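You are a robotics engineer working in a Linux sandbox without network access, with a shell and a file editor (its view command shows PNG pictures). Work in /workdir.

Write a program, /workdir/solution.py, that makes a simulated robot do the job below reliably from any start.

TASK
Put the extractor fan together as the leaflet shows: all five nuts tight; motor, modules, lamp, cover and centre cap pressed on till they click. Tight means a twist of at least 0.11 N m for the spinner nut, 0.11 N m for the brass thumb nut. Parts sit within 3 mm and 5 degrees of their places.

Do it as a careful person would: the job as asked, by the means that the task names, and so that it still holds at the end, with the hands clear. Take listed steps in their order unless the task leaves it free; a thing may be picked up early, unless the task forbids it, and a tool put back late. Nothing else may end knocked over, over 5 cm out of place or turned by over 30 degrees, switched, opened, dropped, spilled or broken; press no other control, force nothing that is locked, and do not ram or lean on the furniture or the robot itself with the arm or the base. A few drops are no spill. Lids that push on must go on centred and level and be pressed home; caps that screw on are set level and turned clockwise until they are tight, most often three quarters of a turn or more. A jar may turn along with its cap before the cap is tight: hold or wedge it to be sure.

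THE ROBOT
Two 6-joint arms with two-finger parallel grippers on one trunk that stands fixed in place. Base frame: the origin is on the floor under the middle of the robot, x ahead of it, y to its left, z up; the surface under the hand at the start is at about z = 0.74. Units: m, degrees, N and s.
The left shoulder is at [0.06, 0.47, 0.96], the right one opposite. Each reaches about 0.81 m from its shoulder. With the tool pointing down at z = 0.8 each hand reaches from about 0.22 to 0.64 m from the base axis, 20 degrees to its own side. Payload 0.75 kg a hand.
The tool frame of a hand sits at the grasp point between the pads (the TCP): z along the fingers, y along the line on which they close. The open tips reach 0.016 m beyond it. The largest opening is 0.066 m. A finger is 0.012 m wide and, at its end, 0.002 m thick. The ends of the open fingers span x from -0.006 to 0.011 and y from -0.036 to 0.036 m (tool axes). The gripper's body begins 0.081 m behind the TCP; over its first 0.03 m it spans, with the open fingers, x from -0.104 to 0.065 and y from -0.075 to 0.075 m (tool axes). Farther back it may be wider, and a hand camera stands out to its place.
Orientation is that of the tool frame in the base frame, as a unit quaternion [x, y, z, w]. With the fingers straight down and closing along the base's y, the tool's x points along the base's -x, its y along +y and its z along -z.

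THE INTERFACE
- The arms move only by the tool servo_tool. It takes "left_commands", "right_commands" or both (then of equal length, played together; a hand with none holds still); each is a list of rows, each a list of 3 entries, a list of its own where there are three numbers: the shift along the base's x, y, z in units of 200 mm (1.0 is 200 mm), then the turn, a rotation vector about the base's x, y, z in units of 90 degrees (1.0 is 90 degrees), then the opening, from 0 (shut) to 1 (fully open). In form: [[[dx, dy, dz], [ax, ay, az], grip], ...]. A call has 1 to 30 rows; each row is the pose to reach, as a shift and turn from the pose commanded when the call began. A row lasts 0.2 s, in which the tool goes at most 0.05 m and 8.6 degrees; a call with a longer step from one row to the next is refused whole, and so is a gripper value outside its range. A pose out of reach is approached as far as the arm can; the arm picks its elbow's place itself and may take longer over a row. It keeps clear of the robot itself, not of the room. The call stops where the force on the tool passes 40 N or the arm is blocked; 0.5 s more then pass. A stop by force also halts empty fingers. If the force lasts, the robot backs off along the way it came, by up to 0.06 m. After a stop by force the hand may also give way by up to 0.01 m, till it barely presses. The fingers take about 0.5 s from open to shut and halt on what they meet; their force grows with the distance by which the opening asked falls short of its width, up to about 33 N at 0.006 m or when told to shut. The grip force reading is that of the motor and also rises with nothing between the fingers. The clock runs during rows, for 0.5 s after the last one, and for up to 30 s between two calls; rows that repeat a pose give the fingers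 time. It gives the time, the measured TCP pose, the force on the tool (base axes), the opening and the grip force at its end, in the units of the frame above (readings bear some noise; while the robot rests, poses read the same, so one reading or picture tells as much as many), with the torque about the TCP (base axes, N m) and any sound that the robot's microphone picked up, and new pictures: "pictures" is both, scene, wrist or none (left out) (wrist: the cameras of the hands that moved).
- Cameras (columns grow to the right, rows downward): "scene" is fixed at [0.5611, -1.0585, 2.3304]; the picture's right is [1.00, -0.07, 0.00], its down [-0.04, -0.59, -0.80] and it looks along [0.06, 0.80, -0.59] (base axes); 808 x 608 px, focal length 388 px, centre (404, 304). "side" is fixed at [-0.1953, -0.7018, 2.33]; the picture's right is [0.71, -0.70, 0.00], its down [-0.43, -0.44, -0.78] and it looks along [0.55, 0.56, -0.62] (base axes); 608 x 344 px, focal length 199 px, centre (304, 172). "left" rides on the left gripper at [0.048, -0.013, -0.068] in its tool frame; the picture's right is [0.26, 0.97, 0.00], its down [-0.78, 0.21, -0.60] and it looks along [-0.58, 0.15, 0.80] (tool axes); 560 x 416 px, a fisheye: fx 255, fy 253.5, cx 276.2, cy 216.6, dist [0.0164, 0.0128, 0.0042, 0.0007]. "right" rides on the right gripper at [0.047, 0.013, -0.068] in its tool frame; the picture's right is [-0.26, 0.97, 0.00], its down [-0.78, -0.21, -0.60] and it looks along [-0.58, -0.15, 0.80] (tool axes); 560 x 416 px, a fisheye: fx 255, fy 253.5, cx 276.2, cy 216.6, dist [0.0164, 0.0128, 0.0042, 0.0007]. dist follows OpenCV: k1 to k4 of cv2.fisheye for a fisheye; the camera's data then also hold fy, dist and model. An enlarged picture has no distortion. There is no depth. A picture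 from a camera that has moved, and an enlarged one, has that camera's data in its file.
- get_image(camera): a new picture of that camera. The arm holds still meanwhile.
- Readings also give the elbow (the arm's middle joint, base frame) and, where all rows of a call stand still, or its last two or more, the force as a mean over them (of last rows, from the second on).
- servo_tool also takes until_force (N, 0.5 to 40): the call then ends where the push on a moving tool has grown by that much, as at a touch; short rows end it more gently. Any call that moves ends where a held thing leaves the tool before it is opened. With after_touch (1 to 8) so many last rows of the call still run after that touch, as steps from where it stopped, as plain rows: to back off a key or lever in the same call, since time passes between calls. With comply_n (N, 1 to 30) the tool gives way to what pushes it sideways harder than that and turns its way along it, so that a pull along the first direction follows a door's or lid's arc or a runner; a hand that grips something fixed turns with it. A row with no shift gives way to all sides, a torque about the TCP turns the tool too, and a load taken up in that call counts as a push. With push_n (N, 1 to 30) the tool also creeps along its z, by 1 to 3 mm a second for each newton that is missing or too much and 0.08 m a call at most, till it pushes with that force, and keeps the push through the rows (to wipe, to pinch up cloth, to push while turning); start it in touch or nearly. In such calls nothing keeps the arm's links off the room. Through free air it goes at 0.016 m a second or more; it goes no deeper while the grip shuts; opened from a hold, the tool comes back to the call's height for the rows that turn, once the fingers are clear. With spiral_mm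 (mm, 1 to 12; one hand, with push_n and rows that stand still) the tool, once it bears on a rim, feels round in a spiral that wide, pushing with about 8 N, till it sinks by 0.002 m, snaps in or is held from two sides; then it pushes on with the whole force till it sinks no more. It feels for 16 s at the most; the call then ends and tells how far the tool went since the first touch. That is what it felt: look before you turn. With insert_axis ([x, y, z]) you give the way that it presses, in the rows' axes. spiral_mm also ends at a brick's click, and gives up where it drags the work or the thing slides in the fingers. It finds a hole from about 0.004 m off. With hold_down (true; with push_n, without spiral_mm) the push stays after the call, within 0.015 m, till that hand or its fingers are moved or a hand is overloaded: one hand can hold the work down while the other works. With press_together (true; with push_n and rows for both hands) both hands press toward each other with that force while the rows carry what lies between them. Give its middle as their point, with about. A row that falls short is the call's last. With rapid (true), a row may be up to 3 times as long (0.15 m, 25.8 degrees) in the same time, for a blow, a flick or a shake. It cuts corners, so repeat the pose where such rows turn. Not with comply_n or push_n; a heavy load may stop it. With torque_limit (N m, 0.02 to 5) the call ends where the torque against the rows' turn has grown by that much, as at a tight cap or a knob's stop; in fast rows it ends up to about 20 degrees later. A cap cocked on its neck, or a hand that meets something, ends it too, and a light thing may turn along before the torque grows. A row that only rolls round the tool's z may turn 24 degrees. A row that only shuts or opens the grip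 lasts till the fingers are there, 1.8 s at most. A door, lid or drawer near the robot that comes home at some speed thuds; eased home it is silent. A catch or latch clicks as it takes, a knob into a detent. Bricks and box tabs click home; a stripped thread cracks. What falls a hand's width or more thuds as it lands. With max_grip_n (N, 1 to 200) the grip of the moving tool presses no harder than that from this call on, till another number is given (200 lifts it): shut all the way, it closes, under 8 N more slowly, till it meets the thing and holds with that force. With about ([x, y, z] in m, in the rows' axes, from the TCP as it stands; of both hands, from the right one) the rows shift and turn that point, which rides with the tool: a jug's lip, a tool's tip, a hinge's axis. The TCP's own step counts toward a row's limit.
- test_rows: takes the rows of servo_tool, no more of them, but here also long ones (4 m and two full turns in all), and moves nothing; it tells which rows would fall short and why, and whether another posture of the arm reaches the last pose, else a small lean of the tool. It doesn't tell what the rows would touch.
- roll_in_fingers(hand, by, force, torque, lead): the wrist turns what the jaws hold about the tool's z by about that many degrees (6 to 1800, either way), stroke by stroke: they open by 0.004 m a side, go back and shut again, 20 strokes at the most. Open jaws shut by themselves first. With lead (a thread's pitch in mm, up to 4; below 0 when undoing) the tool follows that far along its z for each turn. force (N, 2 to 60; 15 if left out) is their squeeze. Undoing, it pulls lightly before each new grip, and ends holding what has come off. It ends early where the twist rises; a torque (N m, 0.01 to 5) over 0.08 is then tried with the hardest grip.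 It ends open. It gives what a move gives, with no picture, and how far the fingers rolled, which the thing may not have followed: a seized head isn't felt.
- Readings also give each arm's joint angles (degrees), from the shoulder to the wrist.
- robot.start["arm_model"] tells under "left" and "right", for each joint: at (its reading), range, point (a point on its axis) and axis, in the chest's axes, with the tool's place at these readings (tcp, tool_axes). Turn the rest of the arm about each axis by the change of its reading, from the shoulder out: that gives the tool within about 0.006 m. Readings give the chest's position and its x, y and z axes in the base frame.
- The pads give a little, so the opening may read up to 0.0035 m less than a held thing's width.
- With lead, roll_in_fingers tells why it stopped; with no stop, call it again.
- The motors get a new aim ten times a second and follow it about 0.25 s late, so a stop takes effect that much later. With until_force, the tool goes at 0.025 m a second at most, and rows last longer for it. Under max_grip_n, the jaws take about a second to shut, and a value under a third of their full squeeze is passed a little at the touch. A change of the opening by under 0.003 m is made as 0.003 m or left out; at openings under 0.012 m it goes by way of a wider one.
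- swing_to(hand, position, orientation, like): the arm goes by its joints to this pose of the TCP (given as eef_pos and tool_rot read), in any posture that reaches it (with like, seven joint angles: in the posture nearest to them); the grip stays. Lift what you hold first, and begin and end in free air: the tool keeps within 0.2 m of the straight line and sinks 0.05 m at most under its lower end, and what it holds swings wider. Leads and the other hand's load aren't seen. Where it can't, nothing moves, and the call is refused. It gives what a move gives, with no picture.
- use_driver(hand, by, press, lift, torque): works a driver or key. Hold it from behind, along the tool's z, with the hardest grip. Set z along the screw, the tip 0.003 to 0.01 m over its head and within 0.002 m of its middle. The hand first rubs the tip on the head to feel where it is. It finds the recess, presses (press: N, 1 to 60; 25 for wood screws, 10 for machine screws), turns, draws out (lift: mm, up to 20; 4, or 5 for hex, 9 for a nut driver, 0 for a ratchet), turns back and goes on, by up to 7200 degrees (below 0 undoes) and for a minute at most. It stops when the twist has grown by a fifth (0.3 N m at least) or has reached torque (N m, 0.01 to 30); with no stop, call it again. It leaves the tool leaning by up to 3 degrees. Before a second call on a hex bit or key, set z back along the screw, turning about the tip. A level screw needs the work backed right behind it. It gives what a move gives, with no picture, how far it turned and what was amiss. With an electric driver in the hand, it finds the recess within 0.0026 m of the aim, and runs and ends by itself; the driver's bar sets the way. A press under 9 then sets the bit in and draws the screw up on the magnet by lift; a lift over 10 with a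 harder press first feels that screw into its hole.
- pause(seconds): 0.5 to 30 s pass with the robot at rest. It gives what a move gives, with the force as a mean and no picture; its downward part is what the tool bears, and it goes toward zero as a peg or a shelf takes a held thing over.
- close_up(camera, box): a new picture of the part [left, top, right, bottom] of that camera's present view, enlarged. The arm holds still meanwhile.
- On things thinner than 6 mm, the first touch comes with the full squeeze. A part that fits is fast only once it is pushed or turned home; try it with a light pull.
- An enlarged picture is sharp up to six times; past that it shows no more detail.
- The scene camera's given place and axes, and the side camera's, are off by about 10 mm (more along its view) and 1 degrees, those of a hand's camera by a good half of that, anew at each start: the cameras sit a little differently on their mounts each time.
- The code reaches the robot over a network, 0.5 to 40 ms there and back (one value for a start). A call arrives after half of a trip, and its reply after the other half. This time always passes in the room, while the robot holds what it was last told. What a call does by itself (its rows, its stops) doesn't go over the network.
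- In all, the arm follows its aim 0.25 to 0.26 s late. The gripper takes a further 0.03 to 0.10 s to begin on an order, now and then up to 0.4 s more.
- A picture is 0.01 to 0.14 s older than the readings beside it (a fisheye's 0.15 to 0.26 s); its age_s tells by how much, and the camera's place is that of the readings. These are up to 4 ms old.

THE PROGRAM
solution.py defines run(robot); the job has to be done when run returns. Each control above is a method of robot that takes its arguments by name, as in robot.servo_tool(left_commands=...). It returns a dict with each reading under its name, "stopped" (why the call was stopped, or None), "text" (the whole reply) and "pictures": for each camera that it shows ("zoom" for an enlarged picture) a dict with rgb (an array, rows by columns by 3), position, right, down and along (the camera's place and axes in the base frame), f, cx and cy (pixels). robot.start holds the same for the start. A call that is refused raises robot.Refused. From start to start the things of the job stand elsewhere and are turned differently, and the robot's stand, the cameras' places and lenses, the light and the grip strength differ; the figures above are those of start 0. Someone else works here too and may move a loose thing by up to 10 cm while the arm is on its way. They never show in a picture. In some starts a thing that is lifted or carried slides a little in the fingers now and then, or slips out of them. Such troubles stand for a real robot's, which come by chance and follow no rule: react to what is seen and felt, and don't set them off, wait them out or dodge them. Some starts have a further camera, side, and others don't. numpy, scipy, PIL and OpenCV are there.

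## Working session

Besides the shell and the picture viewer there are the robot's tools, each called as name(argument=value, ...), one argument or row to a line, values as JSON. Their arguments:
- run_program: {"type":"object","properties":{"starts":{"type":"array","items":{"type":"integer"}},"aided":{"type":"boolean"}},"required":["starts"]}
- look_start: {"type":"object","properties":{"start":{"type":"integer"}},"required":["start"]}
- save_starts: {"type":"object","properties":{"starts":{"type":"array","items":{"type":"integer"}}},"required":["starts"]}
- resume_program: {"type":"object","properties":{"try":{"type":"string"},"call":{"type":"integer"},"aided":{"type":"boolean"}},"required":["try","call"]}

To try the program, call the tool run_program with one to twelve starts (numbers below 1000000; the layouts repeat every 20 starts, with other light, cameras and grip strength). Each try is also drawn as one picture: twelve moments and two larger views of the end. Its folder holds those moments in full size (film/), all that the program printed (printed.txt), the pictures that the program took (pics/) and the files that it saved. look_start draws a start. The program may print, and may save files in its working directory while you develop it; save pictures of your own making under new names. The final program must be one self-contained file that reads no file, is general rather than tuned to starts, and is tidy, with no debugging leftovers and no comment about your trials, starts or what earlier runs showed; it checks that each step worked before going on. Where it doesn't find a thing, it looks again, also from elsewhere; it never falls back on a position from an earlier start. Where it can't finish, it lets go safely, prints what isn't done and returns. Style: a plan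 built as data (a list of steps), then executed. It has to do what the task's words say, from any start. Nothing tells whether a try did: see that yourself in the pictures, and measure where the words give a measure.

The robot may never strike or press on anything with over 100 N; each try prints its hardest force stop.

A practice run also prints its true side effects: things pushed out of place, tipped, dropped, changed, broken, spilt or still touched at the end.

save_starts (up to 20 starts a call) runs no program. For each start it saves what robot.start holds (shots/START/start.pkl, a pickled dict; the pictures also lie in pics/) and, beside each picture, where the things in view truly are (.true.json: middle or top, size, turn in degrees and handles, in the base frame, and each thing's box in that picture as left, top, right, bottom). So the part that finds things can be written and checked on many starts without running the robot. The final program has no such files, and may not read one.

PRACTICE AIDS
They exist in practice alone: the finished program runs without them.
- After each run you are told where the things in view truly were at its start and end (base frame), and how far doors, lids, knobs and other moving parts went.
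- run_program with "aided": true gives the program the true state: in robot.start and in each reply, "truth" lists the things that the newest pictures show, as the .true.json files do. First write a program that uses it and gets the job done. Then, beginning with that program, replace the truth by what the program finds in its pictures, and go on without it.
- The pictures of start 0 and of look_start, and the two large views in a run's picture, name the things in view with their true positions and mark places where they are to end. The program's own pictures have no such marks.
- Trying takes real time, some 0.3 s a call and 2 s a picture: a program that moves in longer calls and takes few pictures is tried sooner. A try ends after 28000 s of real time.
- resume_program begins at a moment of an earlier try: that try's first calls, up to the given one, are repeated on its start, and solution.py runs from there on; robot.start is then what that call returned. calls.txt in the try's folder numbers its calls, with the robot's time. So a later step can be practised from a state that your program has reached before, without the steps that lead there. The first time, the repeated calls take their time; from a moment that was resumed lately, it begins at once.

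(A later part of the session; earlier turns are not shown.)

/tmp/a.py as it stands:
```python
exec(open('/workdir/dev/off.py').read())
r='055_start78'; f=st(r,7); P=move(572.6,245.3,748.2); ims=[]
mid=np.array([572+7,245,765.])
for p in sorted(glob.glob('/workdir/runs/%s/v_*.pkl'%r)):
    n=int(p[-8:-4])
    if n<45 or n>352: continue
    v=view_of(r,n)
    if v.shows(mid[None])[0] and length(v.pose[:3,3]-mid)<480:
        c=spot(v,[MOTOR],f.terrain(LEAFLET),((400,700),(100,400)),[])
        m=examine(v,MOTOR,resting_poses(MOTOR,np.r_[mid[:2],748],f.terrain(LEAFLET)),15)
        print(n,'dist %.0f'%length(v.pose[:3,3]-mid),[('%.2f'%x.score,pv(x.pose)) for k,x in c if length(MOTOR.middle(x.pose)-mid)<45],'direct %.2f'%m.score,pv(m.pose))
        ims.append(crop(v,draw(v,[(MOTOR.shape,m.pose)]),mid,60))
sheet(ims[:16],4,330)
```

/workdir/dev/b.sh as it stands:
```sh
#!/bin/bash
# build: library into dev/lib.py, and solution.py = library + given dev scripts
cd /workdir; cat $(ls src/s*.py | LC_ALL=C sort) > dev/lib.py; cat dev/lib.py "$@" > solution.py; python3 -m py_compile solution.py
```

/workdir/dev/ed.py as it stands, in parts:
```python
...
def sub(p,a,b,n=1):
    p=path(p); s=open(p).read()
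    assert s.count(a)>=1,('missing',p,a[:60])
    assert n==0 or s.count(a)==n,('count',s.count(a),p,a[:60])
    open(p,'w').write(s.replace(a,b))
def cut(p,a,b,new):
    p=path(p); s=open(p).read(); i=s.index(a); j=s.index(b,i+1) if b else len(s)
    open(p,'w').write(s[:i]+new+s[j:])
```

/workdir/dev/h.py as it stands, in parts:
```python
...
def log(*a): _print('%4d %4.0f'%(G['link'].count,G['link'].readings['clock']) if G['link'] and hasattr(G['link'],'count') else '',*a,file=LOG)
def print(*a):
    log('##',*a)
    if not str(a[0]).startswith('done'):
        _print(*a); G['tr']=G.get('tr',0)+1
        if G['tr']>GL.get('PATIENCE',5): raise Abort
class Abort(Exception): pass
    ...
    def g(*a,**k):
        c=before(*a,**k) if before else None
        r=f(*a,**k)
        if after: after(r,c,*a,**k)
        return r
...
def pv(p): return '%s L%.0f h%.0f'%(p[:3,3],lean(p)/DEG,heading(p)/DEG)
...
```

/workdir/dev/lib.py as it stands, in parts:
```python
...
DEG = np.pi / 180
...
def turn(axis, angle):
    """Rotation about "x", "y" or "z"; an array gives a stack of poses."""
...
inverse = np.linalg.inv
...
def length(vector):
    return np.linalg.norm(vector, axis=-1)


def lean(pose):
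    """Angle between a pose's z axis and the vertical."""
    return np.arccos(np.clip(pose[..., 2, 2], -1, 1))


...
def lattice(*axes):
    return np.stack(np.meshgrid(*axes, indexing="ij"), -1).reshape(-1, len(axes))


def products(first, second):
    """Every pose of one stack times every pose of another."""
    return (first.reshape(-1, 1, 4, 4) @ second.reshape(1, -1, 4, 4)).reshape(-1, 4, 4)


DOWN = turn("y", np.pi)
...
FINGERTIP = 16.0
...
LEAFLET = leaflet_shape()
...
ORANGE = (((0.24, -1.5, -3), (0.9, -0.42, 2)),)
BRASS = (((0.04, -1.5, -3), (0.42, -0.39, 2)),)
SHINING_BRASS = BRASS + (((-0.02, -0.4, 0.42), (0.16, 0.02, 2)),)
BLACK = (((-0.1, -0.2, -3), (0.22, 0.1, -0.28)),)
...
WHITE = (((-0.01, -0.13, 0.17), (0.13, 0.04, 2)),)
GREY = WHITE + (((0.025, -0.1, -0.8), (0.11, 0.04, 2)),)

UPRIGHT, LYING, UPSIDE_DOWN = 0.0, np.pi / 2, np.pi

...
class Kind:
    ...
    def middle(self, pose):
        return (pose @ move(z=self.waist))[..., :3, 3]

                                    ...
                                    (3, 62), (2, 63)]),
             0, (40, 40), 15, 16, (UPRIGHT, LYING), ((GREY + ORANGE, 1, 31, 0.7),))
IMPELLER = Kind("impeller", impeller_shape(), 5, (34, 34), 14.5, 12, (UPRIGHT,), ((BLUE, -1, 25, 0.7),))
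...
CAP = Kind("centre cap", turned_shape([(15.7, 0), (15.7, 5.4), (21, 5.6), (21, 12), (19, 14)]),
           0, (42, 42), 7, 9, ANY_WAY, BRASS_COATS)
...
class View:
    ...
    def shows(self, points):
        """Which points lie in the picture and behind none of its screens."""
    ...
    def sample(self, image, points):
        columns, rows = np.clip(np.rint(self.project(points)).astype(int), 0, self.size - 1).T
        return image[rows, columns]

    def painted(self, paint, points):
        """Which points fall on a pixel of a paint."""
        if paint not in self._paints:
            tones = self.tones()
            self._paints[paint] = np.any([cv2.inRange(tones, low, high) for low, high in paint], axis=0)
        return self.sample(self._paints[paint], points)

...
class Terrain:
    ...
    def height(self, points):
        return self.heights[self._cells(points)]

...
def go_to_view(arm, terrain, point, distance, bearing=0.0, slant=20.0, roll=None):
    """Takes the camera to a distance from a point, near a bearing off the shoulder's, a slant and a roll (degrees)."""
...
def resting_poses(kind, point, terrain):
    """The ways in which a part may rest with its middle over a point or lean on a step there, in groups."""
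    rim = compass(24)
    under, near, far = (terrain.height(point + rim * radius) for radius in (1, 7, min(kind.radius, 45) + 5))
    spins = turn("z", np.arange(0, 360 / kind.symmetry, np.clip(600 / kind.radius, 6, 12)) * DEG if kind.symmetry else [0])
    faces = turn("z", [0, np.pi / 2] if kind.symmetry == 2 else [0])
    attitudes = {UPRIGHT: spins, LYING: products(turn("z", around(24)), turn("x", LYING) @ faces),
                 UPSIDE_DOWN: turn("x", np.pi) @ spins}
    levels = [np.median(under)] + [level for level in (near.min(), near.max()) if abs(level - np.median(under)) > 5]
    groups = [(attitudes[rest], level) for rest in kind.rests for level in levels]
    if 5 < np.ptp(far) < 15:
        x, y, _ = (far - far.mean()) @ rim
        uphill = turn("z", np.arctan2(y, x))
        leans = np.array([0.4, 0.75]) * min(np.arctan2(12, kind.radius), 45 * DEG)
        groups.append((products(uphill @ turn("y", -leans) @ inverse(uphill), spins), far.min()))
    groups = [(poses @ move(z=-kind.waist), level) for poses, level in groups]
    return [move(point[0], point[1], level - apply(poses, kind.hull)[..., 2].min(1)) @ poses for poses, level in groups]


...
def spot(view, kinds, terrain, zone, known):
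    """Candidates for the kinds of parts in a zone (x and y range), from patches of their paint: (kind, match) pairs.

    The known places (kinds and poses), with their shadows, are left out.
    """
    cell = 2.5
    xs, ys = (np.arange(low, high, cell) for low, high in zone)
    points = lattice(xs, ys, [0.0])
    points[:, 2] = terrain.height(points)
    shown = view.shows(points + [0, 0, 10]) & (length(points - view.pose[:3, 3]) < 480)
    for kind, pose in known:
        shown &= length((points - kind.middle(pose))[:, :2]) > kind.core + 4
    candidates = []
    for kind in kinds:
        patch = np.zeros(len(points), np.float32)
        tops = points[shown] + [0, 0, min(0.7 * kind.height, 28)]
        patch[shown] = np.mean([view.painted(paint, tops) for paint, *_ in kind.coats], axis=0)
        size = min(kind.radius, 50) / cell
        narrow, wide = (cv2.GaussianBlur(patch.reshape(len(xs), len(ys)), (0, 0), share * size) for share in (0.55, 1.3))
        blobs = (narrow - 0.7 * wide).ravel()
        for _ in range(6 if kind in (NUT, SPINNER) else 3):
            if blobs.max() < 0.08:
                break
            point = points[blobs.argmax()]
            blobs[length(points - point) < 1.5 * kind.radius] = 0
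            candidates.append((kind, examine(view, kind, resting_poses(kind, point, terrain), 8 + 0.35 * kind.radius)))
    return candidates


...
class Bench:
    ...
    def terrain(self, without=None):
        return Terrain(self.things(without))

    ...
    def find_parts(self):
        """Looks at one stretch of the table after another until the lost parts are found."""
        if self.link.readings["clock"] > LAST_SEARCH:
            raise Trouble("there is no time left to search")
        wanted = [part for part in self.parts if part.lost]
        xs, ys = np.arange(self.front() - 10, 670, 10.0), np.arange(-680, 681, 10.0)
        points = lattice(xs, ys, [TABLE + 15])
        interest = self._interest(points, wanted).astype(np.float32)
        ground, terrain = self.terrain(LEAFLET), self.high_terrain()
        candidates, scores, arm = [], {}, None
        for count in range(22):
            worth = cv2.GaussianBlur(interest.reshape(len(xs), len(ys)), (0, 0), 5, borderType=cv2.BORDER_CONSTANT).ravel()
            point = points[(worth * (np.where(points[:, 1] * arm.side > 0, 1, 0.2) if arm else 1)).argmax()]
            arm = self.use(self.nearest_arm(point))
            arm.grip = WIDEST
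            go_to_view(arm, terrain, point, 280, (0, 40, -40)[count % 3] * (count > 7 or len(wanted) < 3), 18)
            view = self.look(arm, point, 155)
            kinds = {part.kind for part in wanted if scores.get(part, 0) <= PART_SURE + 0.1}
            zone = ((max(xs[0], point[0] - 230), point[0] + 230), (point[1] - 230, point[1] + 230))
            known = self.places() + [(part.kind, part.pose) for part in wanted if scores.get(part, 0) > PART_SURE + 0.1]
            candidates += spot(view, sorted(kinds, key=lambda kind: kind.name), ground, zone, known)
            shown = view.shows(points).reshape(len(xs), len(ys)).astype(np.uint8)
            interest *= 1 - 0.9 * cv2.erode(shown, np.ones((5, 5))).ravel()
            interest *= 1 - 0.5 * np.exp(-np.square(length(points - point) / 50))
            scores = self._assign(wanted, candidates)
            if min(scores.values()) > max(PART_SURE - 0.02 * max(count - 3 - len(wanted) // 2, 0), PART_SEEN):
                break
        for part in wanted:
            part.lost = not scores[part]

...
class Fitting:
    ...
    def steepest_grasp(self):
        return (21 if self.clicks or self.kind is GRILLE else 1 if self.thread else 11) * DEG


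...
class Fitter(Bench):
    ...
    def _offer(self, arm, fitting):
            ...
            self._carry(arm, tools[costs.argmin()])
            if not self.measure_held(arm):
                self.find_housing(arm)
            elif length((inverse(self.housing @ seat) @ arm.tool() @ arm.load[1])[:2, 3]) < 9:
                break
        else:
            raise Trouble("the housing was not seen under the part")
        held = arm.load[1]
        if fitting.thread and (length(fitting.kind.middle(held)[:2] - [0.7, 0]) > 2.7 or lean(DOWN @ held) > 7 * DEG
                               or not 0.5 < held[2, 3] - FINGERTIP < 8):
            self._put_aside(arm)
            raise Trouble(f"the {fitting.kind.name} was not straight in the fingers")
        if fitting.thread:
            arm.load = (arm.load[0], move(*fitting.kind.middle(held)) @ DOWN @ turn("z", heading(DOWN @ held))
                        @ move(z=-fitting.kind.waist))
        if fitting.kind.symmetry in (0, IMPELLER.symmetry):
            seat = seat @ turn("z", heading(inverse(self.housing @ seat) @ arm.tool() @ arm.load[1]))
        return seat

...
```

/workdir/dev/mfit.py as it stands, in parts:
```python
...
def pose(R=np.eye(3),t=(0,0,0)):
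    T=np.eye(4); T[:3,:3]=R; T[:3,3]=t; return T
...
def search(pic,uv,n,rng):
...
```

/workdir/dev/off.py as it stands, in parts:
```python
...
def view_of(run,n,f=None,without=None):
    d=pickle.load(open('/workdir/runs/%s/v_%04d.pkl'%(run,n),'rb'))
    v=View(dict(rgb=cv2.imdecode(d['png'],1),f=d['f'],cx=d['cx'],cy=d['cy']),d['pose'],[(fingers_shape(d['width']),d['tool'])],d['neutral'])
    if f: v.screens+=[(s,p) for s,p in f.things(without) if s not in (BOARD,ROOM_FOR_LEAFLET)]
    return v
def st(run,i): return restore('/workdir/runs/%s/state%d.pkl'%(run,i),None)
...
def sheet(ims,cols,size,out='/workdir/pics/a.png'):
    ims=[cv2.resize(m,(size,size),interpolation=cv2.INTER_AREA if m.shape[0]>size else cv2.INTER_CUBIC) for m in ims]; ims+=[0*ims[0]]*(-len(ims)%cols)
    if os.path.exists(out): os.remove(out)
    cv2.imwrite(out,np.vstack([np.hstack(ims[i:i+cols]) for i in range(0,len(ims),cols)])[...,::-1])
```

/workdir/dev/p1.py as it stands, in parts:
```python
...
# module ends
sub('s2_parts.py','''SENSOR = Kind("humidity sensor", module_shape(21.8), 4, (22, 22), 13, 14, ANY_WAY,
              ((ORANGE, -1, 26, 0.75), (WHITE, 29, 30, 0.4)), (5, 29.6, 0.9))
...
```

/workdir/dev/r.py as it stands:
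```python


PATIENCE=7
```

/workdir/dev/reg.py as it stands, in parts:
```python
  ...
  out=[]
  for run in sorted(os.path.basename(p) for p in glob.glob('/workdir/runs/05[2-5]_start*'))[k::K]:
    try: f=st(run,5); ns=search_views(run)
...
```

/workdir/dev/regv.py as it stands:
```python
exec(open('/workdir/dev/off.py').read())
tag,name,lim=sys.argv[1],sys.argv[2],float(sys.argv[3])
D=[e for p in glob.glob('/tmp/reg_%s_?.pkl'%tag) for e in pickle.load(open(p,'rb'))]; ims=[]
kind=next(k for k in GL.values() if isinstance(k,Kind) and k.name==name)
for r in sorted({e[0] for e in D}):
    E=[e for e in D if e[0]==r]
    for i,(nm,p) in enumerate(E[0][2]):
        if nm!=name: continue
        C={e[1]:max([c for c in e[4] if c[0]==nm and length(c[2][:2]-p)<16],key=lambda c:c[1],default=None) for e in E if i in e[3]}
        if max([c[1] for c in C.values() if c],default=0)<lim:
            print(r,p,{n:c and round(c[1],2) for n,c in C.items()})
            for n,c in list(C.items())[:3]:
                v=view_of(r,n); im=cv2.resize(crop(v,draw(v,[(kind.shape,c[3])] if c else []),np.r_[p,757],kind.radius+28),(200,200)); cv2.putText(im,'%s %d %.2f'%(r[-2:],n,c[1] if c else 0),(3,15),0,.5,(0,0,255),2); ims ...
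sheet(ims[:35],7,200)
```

```bash
cd /workdir; python3 - <<'E'
s=open('dev/reg.py').read()
s=s.replace("for p in glob.glob('/workdir/runs/05[2-5]_start*'))[k::K]","for p in glob.glob('/workdir/runs/05[2-5]_start*') if str(int(p.split('start')[1])%20) in os.environ.get('LAY',' '.join(map(str,range(20)))).split())[k::K]")
open('dev/reg.py','w').write(s)
E
cat > /tmp/e.py <<'E'
from ed import *
sub('s2_parts','''SHINING_BRASS = BRASS + (((-0.02, -0.4, 0.42), (0.16, 0.02, 2)),)''','''SHINING_BRASS = BRASS + (((-0.12, -0.4, 0.2), (0.16, 0.02, 2)),)''')
sub('s2_parts','''GREY = WHITE + (((0.025, -0.1, -0.8), (0.11, 0.04, 2)),)
''','''GREY = WHITE + (((0.025, -0.1, -0.8), (0.11, 0.04, 2)),)
STEEL = GREY + (((0.025, -0.35, -3), (0.3, 0.04, -0.05)), ((-0.14, -0.02, 0.3), (0, 0.08, 2)))
''')
sub('s2_parts','GREY + ORANGE','STEEL + ORANGE')
sub('s5b','0.7 * wide','0.9 * wide'); sub('s5b','< 0.08','< 0.06')
sub('s5b','''    under, near, far = (terrain.height(point + rim * radius) for radius in (1, 7, min(kind.radius, 45) + 5))
''','''    under, near, *far = (terrain.height(point + rim * radius) for radius in (1, 7, *min(kind.radius, 45) + np.array([5, 16])))
''')
cut('s5b','    if 5 < np.ptp(far) < 15:','    groups = [(poses @ move','''    step = next((ring for ring in far if 5 < np.ptp(ring) < 15), None)
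    if step is not None:
        x, y, _ = (step - step.mean()) @ rim
        uphill = turn("z", np.arctan2(y, x) + np.array([[0]] if kind.symmetry else [[-0.5], [0], [0.5]]))
        leans = np.array([0.4, 0.7, 0.95]) * min(np.arctan2(12, kind.radius), 45 * DEG)
        groups.append((products(uphill @ turn("y", -leans) @ inverse(uphill), spins), step.min()))
''')
E
cat dev/ed.py; cd dev; PYTHONPATH=. python3 /tmp/e.py; cd ..; sed -n 1,28p src/s5b*; dev/b.sh dev/r.py dev/h.py
export OMP_NUM_THREADS=1 OPENBLAS_NUM_THREADS=1 LAY="9 11 18 19"; time (python3 dev/reg.py v2 0 2 MOTOR,NUT & python3 dev/reg.py v2 1 2 MOTOR,NUT; wait); python3 dev/regs.py v2 | sed 's/np.float64//g' | cut -c1-330; python3 dev/regv.py v2 motor 0.56 | sed 's/np.float64//g'
```

```text
import glob
def path(p): return '/workdir/'+p if '/' in p else glob.glob('/workdir/src/'+p+'*')[0]
def sub(p,a,b,n=1):
    p=path(p); s=open(p).read()
    assert s.count(a)>=1,('missing',p,a[:60])
    assert n==0 or s.count(a)==n,('count',s.count(a),p,a[:60])
    open(p,'w').write(s.replace(a,b))
def cut(p,a,b,new):
    p=path(p); s=open(p).read(); i=s.index(a); j=s.index(b,i+1) if b else len(s)
    open(p,'w').write(s[:i]+new+s[j:])
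# ------------------------------------------------------------------------------ finding parts

NEARBY = [2, 2, 2, 0.03, 0.03, 0.05]


def resting_poses(kind, point, terrain):
    """The ways in which a part may rest with its middle over a point or lean on a step there, in groups."""
    rim = compass(24)
    under, near, *far = (terrain.height(point + rim * radius) for radius in (1, 7, *min(kind.radius, 45) + np.array([5, 16])))
    spins = turn("z", np.arange(0, 360 / kind.symmetry, np.clip(600 / kind.radius, 6, 12)) * DEG if kind.symmetry else [0])
    faces = turn("z", [0, np.pi / 2] if kind.symmetry == 2 else [0])
    attitudes = {UPRIGHT: spins, LYING: products(turn("z", around(24)), turn("x", LYING) @ faces),
                 UPSIDE_DOWN: turn("x", np.pi) @ spins}
    levels = [np.median(under)] + [level for level in (near.min(), near.max()) if abs(level - np.median(under)) > 5]
    groups = [(attitudes[rest], level) for rest in kind.rests for level in levels]
    step = next((ring for ring in far if 5 < np.ptp(ring) < 15), None)
    if step is not None:
        x, y, _ = (step - step.mean()) @ rim
        uphill = turn("z", np.arctan2(y, x) + np.array([[0]] if kind.symmetry else [[-0.5], [0], [0.5]]))
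        leans = np.array([0.4, 0.7, 0.95]) * min(np.arctan2(12, kind.radius), 45 * DEG)
        groups.append((products(uphill @ turn("y", -leans) @ inverse(uphill), spins), step.min()))
    groups = [(poses @ move(z=-kind.waist), level) for poses, level in groups]
    return [move(point[0], point[1], level - apply(poses, kind.hull)[..., 2].min(1)) @ poses for poses, level in groups]


def tidied(kind, pose):
    """A measured pose with a slight lean taken out and, for a round part, with its x axis level."""
    axis = pose[:3, 2]
== v2 79
motor           views 17 >.36 0.94 >.56 0.76 | worst 0.00:78 0.60:58 0.64:38 0.64:71 0.67:69 0.67:79 0.68:31 | false>.36: 4 / 9
       [((0.42), 'start71', 67, [420, 66, 769], ''), ((0.4), 'start39', 53, [344, -55, 763], ''), ((0.38), 'start78', 59, [717, -573, 759], ''), ((0.37), 'start29', 65, [519, -65, 781], '')]
thumb nut       views 74 >.36 0.89 >.56 0.72 | worst 0.00:58 0.34:78 0.48:39 0.49:78 0.51:38 0.53:71 0.55:79 | false>.36: 7 / 9
       [((0.47), 'start31', 56, [607, -357, 750], 'humidity sensor'), ((0.45), 'start58', 55, [390, -295, 760], 'humidity sensor'), ((0.43), 'start78', 55, [390, -295, 760], 'humidity sensor'), ((0.43), 'start69', 63, [530, -307, 754], 'humidity sensor')]
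055_start78 [574.  229.5] {64: None}
real	1m6.226s
user	1m58.341s
sys	0m1.014s
```

View /workdir/pics/a.png

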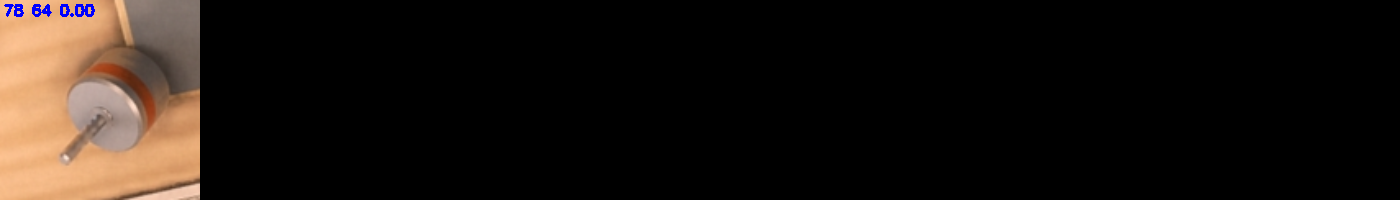

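```bash
cd /workdir; python3 /tmp/a.py | cut -c1-200; python3 dev/regv.py v2 "thumb nut" 0.56 | sed 's/np.float64//g'
```

```text
62 dist 370 [('0.31', '[560.8 258.8 748.5] L28 h0')] direct 0.52 [572.6 245.3 749. ] L27 h-5
64 dist 295 [('0.30', '[571.  248.  746.2] L25 h-7')] direct 0.52 [573.7 245.2 746.9] L27 h-7
72 dist 250 [('0.66', '[572.9 245.3 747.8] L28 h8')] direct 0.66 [572.8 245.3 747.8] L28 h-6
74 dist 276 [('0.73', '[572.9 245.1 747.5] L27 h-12'), ('0.33', '[573.  248.8 742.9] L4 h0')] direct 0.73 [572.9 244.9 747.3] L27 h-7
76 dist 265 [('0.66', '[572.5 245.4 747.6] L28 h15')] direct 0.66 [572.5 245.4 747.5] L28 h-6
78 dist 253 [('0.70', '[572.9 246.  747.3] L28 h18')] direct 0.70 [572.9 246.  747.4] L28 h-6
84 dist 257 [('0.60', '[575.8 240.2 737.9] L14 h-0')] direct 0.59 [575.4 240.6 738.2] L14 h-18
88 dist 265 [('0.66', '[572.7 245.7 746.8] L28 h17')] direct 0.66 [572.7 245.8 747. ] L28 h-7
90 dist 249 [('0.68', '[572.3 246.3 747.6] L28 h-14')] direct 0.67 [572.3 246.3 747.7] L28 h-6
94 dist 252 [('0.64', '[572.7 245.5 746.4] L27 h17')] direct 0.65 [572.6 245.7 747.2] L28 h-6
350 dist 344 [('0.30', '[568.2 250.7 741.3] L24 h-12')] direct 0.70 [572.1 243.8 747.7] L28 h-6
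352 dist 132 [('0.55', '[572.6 245.3 748.2] L28 h1')] direct 0.57 [572.6 245.3 748.2] L28 h-7
052_start31 [369.3 458.4] {61: (0.56), 63: (0.4)}
053_start38 [ 618.1 -168.2] {53: (0.51)}
053_start39 [541.9 248.6] {68: (0.48)}
054_start58 [341.1 272.9] {62: None}
055_start71 [370.2 457.7] {61: (0.53), 65: (0.35)}
055_start78 [371.6 444.7] {62: (0.34)}
055_start78 [ 617.5 -167.4] {57: (0.49)}
055_start78 [ 428.3 -266. ] {51: (0.44)}
055_start79 [542.1 248. ] {68: (0.55)}
```

View /workdir/pics/a.png

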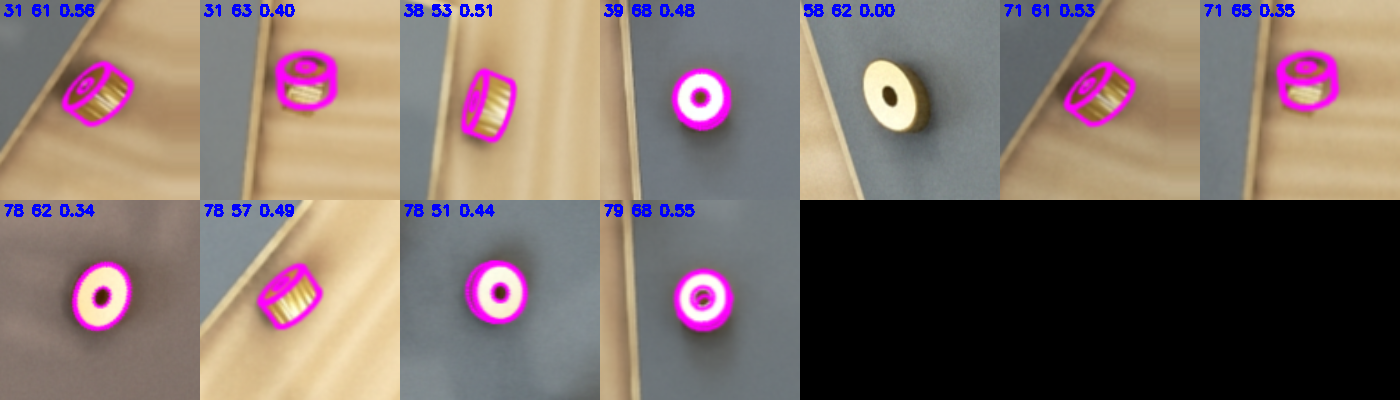

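```bash
cd /workdir; export OMP_NUM_THREADS=1 OPENBLAS_NUM_THREADS=1; sed -i 's/ns\[:9\]/ns[:int(os.environ.get("NV",9))]/' dev/reg.py; (LAY="0 2 4 6 10 11 14 15 16 17" nohup python3 dev/reg.py v2o 0 1 SPINNER,LAMP,SENSOR,TIMER,COVER,GRILLE,IMPELLER,CAP > /tmp/v2o.txt 2>&1 &) 
cat > dev/stat.py <<'E'
import glob,re,sys,collections
R=collections.defaultdict(list)
for p in sorted(glob.glob('/workdir/runs/%s/log.txt'%sys.argv[1])):
    step=None; cur=None
    for l in open(p):
        m=re.search(r'== (\d+) (.*) \(real',l)
        if m: step=re.sub(r' \d$','',m.group(2)); cur=None
        m=re.search(r'  held (\S+) \[(.*?)\] L(\S+)',l)
        if m and not (cur and 'ins' not in cur): cur=dict(run=p.split('/')[-2][4:].replace('start',''),sp=0); R[step].append(cur)
        if m: cur['L']=float(m.group(3))
        if cur is None: continue
        if '   spiral' in l: cur['sp']+=1
        m=re.search(r'inserted \[(.*?)\] L(\d+)',l)
        if m: cur['ins']=[float(x) for x in m.group(1).split()]
        m=re.search(r'  press (\w+) F (\S+)',l)
        if m and 'click' not in cur: cur['click']=m.group(1)=='True'
        if 'trying again' in l: cur['again']=l.split('##')[1].strip()[:60]
for s,L in R.items():
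    L=[c for c in L if 'ins' in c]
    print('##',s,len(L))
    for lo,hi in ((0,6),(6,15),(15,24),(24,99)):
        X=[c for c in L if lo<=c['L']<hi]
        if X: print('   lean %d-%d n %d spiral1 %d spiral2 %d noclick %d again %d'%(lo,hi,len(X),sum(c['sp']==1 for c in X),sum(c['sp']>1 for c in X),sum(c.get('click')==False for c in X),sum('again' in c for c in X)),[c['run'] for c in X if c.get('click')==False or 'again' in c])
E
python3 dev/stat.py '05[2-5]_*'
```

```text
## press the motor in 44
   lean 0-6 n 44 spiral1 7 spiral2 0 noclick 0 again 0 []
## put the impeller on 45
   lean 0-6 n 43 spiral1 2 spiral2 0 noclick 0 again 1 ['25']
   lean 6-15 n 2 spiral1 0 spiral2 0 noclick 0 again 0 []
## tighten the spinner nut 43
   lean 0-6 n 43 spiral1 0 spiral2 0 noclick 0 again 1 ['32']
## press the lamp in 42
   lean 0-6 n 32 spiral1 4 spiral2 0 noclick 0 again 0 []
   lean 6-15 n 7 spiral1 1 spiral2 0 noclick 0 again 0 []
   lean 15-24 n 1 spiral1 0 spiral2 0 noclick 0 again 0 []
   lean 24-99 n 2 spiral1 0 spiral2 2 noclick 2 again 1 ['75', '75']
## press the humidity sensor in 41
   lean 0-6 n 33 spiral1 3 spiral2 0 noclick 0 again 0 []
   lean 6-15 n 6 spiral1 2 spiral2 0 noclick 0 again 0 []
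   lean 15-24 n 2 spiral1 1 spiral2 0 noclick 0 again 0 []
## press the timer in 41
   lean 0-6 n 34 spiral1 12 spiral2 0 noclick 0 again 0 []
   lean 6-15 n 5 spiral1 2 spiral2 0 noclick 0 again 0 []
   lean 15-24 n 2 spiral1 1 spiral2 0 noclick 0 again 0 []
## press the cover on 43
   lean 0-6 n 32 spiral1 8 spiral2 6 noclick 5 again 6 ['25', '26', '33', '52', '52', '78']
   lean 6-15 n 9 spiral1 3 spiral2 0 noclick 0 again 0 []
   lean 15-24 n 2 spiral1 1 spiral2 0 noclick 0 again 0 []
## put the grille on 40
   lean 0-6 n 36 spiral1 0 spiral2 2 noclick 0 again 1 ['20']
   lean 6-15 n 4 spiral1 0 spiral2 0 noclick 0 again 0 []
## tighten thumb nut 156
   lean 0-6 n 156 spiral1 19 spiral2 0 noclick 0 again 14 ['20', '21', '23', '27', '43', '50', '50', '50', '56', '56', '56', '56', '58', '58']
## press the centre cap on 36
   lean 0-6 n 30 spiral1 0 spiral2 0 noclick 0 again 0 []
   lean 6-15 n 5 spiral1 0 spiral2 0 noclick 0 again 0 []
   lean 15-24 n 1 spiral1 0 spiral2 0 noclick 0 again 0 []
```

```bash
cd /workdir; cat > /tmp/e.py <<'E'
from ed import *
sub('s8_','''        if fitting.thread and (length(fitting.kind.middle(held)[:2] - [0.7, 0]) > 2.7 or lean(DOWN @ held) > 7 * DEG
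                               or not 0.5 < held[2, 3] - FINGERTIP < 8):
''','''        centred = length(fitting.kind.middle(held)[:2] - [0.7, 0]) < 2.7 and 0.5 < held[2, 3] - FINGERTIP < 8
        if lean(DOWN @ held) > fitting.steepest_grasp() + 6 * DEG or fitting.thread and not centred:
''')
sub('s6_','''            go_to_view(arm, terrain, point, 280, (0, 40, -40)[count % 3] * (count > 7 or len(wanted) < 3), 18)
''','''            variety = count * (count > 7 or len(wanted) < 3)
            go_to_view(arm, terrain, point, 280, (0, 40, -40)[variety % 3], (18, 33)[variety % 2])
''')
sub('s5b','''    under, near, *far = (terrain.height(point + rim * radius) for radius in (1, 7, *min(kind.radius, 45) + np.array([5, 16])))
''','''    foot = min(kind.radius, 45)
    under, near, *far = (terrain.height(point + rim * radius) for radius in (1, 7, foot + 5, foot + 16))
''')
E
cd dev; PYTHONPATH=. python3 /tmp/e.py; cd ..; cat dev/mk2.sh; grep -h "  held" runs/05[2-5]_*/log.txt | grep -o "L[0-9.]*" | tr -d L | sort -n | tail -25 | tr '\n' ' '; cat /tmp/v2o.txt
```

```text
#!/bin/bash
cd /workdir/dev; export OMP_NUM_THREADS=1 OPENBLAS_NUM_THREADS=1
a=(); b=(); i=0; for n in "$@"; do if ((i++%2)); then a+=($n); else b+=($n); fi; done
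python3 mock.py "${a[@]}" > /tmp/m0.txt 2>&1 & python3 mock.py "${b[@]}" > /tmp/m1.txt 2>&1; wait
sort -n /tmp/m0.txt /tmp/m1.txt | sed -E 's/ (motor|impel|spinn|lamp|humid|timer|termi|grill|thumb|centr):[lr](\/[0-9]+)? r[0-9]+//g; s/\[relay ([a-z]+) (.) L([0-9]+)>([0-9]+) \[[^]]*\]\]/\1:\2\3>\4/g' | cut -c1-600
10.0 10.1 10.1 10.1 10.2 10.2 10.2 10.2 10.4 10.5 10.5 10.7 10.8 10.8 14.7 17.3 17.5 18.8 19.5 19.6 19.7 20.3 20.6 29.4 29.6 
```

```bash
cd /workdir; dev/b.sh dev/r.py dev/h.py; cd dev; OMP_NUM_THREADS=1 timeout 500 python3 mock.py 4 18 2>&1 | cut -c1-300; cd ..; while pgrep -f reg.py >/dev/null; do sleep 5; done; python3 dev/regs.py v2o | sed 's/np.float64//g' | cut -c1-330
```

```text
4 30s sim 369 [drag l [351. 185.] -15>-5] motor:l r409 impel:l r409 [relay spinn l L32>0 [451. 380.]] spinn:l r407 [relay lamp r L0>0 [331.  60.]] lamp:l r527 [relay humid r L0>0 [291.  20.]] humid:l r499 [relay timer r L29>0 [291.  40.]] timer:l r474 [relay termi r L9>0 [291.  40.]] termi:l r483 gr
18 16s sim 263 [drag l [338.  21.] 159>-91] [relay motor l L29>0 [302. 140.]] motor:l r528 impel:l r527 spinn:l r527 lamp:r r444 humid:r r470 timer:r r499 termi:r r486 grill:l r528 thumb:l r447 thumb:l r516 [relay thumb r L90>90 [ 342. -194.]] [relay thumb r L90>0 [ 362. -320.]] thumb:r r485 thumb:r
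== v2o 198
centre cap      views 40 >.36 0.88 >.56 0.75 | worst 0.00:62 0.34:22 0.46:31 0.59:76 0.61:34 0.61:36 0.61:44 | false>.36: 0 / 23
       [((0.35), 'start22', 54, [615, 363, 761], ''), ((0.32), 'start31', 63, [361, 217, 770], 'thumb nut'), ((0.32), 'start20', 51, [311, 212, 770], 'motor'), ((0.31), 'start56', 69, [477, -132, 748], 'humidity sensor')]
grille          views 33 >.36 0.97 >.56 0.97 | worst 0.66:71 0.68:74 0.69:57 0.71:34 0.74:44 0.74:56 0.75:76 | false>.36: 0 / 23
       [((0.35), 'start56', 58, [519, 476, 761], 'grille'), ((0.22), 'start62', 52, [626, 313, 761], ''), ((0.22), 'start36', 52, [609, 264, 763], ''), ((0.21), 'start57', 57, [435, 42, 769], '')]
humidity sensor views 37 >.36 0.92 >.56 0.92 | worst 0.46:36 0.54:76 0.63:56 0.68:26 0.70:46 0.74:71 0.75:31 | false>.36: 1 / 21
       [((0.38), 'start31', 50, [580, -359, 764], 'humidity sensor'), ((0.36), 'start71', 50, [575, -361, 764], 'humidity sensor'), ((0.35), 'start26', 51, [369, -468, 760], 'humidity sensor'), ((0.34), 'start22', 60, [508, 265, 761], 'thumb nut')]
impeller        views 40 >.36 1.00 >.56 1.00 | worst 0.66:44 0.68:34 0.68:64 0.68:74 0.70:24 0.70:76 0.71:22 | false>.36: 0 / 7
       [((0.16), 'start75', 52, [373, 222, 761], 'impeller'), ((0.15), 'start35', 52, [378, 237, 760], 'impeller'), ((0.07), 'start64', 66, [353, 534, 762], 'impeller'), ((0.07), 'start46', 67, [374, 360, 762], 'impeller')]
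lamp            views 43 >.36 0.84 >.56 0.81 | worst 0.52:34 0.62:74 0.63:57 0.66:37 0.66:54 0.67:64 0.70:22 | false>.36: 0 / 0
       []
spinner nut     views 31 >.36 1.00 >.56 1.00 | worst 0.66:37 0.66:46 0.66:57 0.70:20 0.73:71 0.74:34 0.74:60 | false>.36: 23 / 23
       [((0.59), 'start30', 58, [314, -36, 764], ''), ((0.57), 'start60', 64, [387, -642, 752], ''), ((0.55), 'start76', 67, [345, 38, 759], ''), ((0.55), 'start44', 55, [443, 76, 827], '')]
terminal cover  views 46 >.36 0.98 >.56 0.85 | worst 0.65:36 0.65:76 0.68:35 0.68:37 0.69:30 0.69:34 0.69:50 | false>.36: 22 / 23
       [((0.67), 'start57', 55, [461, 39, 777], ''), ((0.65), 'start46', 54, [461, -95, 778], ''), ((0.64), 'start64', 55, [509, 70, 779], ''), ((0.64), 'start50', 65, [302, -95, 778], '')]
timer           views 39 >.36 1.00 >.56 1.00 | worst 0.68:30 0.68:50 0.69:22 0.71:34 0.72:54 0.72:62 0.75:74 | false>.36: 3 / 8
       [((0.49), 'start26', 55, [351, -264, 764], 'timer'), ((0.44), 'start56', 65, [490, -284, 764], 'timer'), ((0.38), 'start74', 54, [497, -492, 755], 'timer'), ((0.3), 'start44', 51, [347, -283, 766], 'timer')]
```

```bash
cd /workdir; python3 dev/regv.py v2o "centre cap" 0.6 | sed 's/np.float64//g'; grep -h "cap" runs/052_start22/log.txt runs/055_start62/log.txt | grep "part\|loose" | cut -c1-150
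```

```text
052_start22 [ 549.1 -100.8] {65: None}
052_start31 [ 367.1 -338.6] {50: (0.17)}
055_start62 [ 548.6 -100.2] {65: None}
055_start76 [ 343.4 -316.8] {63: (0.51), 65: (0.59)}
  77  158   part centre cap [ 549.6 -102.6  745.6] L22 h178
 890 1368   loose centre cap 0.64 (other way 0.37) [ 549.1 -102.7  745.9] L21 h176 moved [-0.4 -0.1  0.4]
 904 1393   loose centre cap 0.72 (other way 0.39) [ 349.4 -158.3  749.8] L0 h3 moved [-1.3  0.5  0.5]
  88  183   part centre cap [ 549.  -101.3  745.8] L21 h176
 959 1520   loose centre cap 0.67 (other way 0.38) [ 548.3 -102.   745.7] L21 h177 moved [-0.7 -0.8 -0.1]
 977 1550   loose centre cap 0.75 (other way 0.43) [ 303.9 -140.5  749.3] L0 h-0 moved [-0.2 -0.6  0. ]
```

View /workdir/pics/a.png

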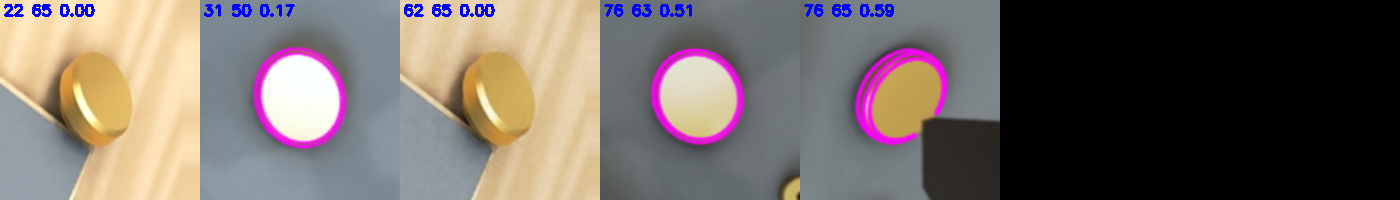

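```bash
cd /workdir; cat > /tmp/b.py <<'E'
exec(open('/workdir/dev/off.py').read())
r='055_start62'; f=st(r,5); g=f.terrain(LEAFLET); ims=[]
for n in (65,67):
  v=view_of(r,n,f); o,z=v.pose[:3,3],v.pose[:3,2]; c=o+z*(755-o[2])/z[2]
  xs,ys=np.arange(c[0]-230,c[0]+230,2.5),np.arange(c[1]-230,c[1]+230,2.5); P=lattice(xs,ys,[0.]); P[:,2]=g.height(P); sh=v.shows(P+[0,0,10])
  print(n,c,[('%.2f'%m.score,pv(m.pose)) for k,m in spot(v,[CAP],g,((xs[0],xs[-1]),(ys[0],ys[-1])),[])])
  rgb=v.sample(v.rgb,P+[0,0,10])*sh[:,None]; ims.append(rgb.reshape(len(xs),len(ys),3).astype(np.uint8))
  patch=(np.mean([v.painted(p,P+[0,0,10]) for p,*_ in CAP.coats],0)*sh).reshape(len(xs),len(ys)).astype(np.float32)
  ims.append(np.dstack([patch*255]*3).astype(np.uint8))
  for s in (21/2.5,10/2.5):
    b=cv2.GaussianBlur(patch,(0,0),.55*s)-.9*cv2.GaussianBlur(patch,(0,0),1.3*s); ims.append(cv2.applyColorMap(np.clip(b*600,0,255).astype(np.uint8),cv2.COLORMAP_INFERNO)[...,::-1])
sheet(ims,4,370)
E
python3 /tmp/b.py
```

```text
65 [ 448.4 -344.1  755. ] [('0.17', '[ 410.1 -210.6  760.5] L176 h126'), ('0.04', '[ 353.  -275.4  770.4] L92 h-87'), ('0.21', '[ 521.8 -354.1  748.5] L30 h-5')]
67 [ 380.8 -446.7  755. ] [('0.05', '[ 361.2 -271.4  770.5] L85 h-79'), ('0.05', '[ 277.4 -267.7  745.3] L22 h41'), ('0.29', '[ 529.4 -329.9  743.1] L17 h-10')]
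```

View /workdir/pics/a.png

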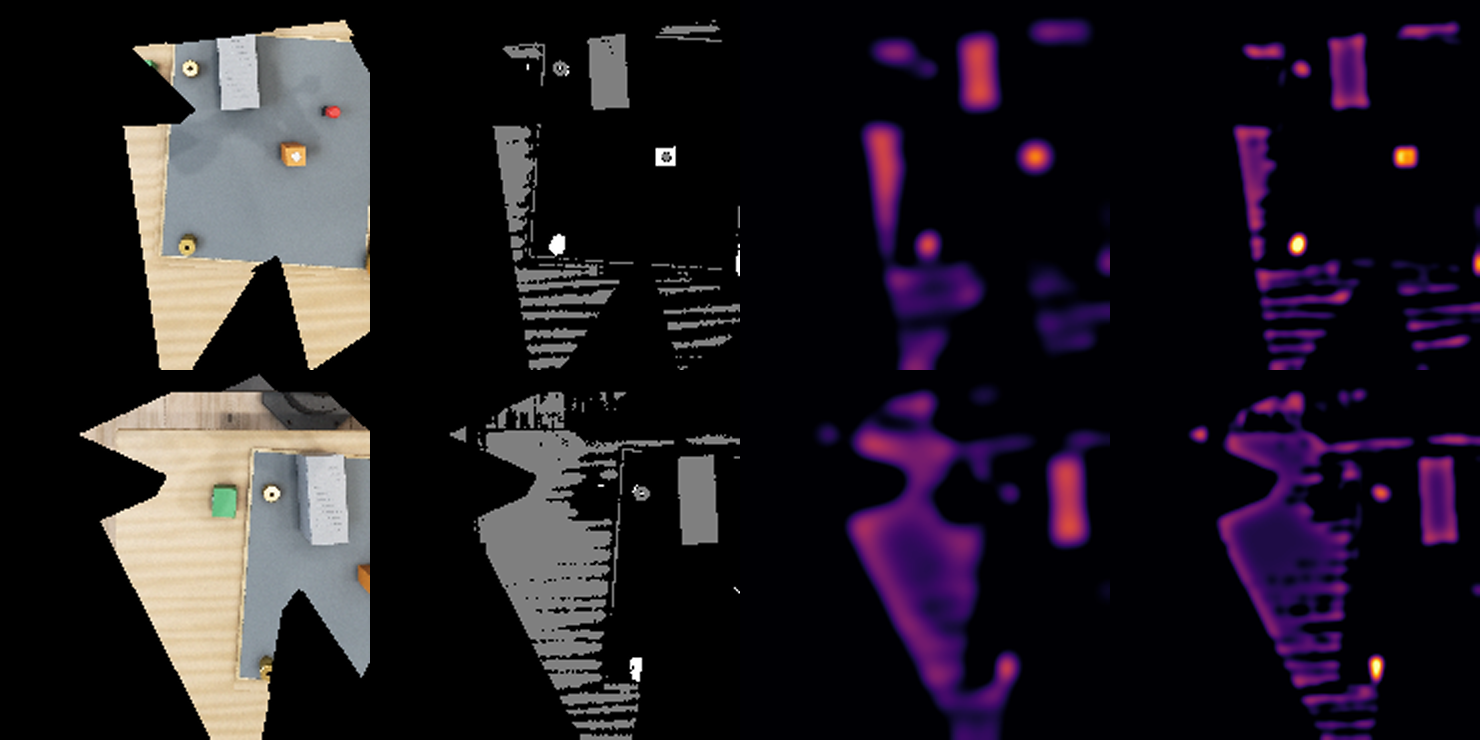

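```bash
cd /workdir; dev/b.sh dev/r.py dev/h.py; cp -r src /tmp/src_056
```

```text
(no output)
```

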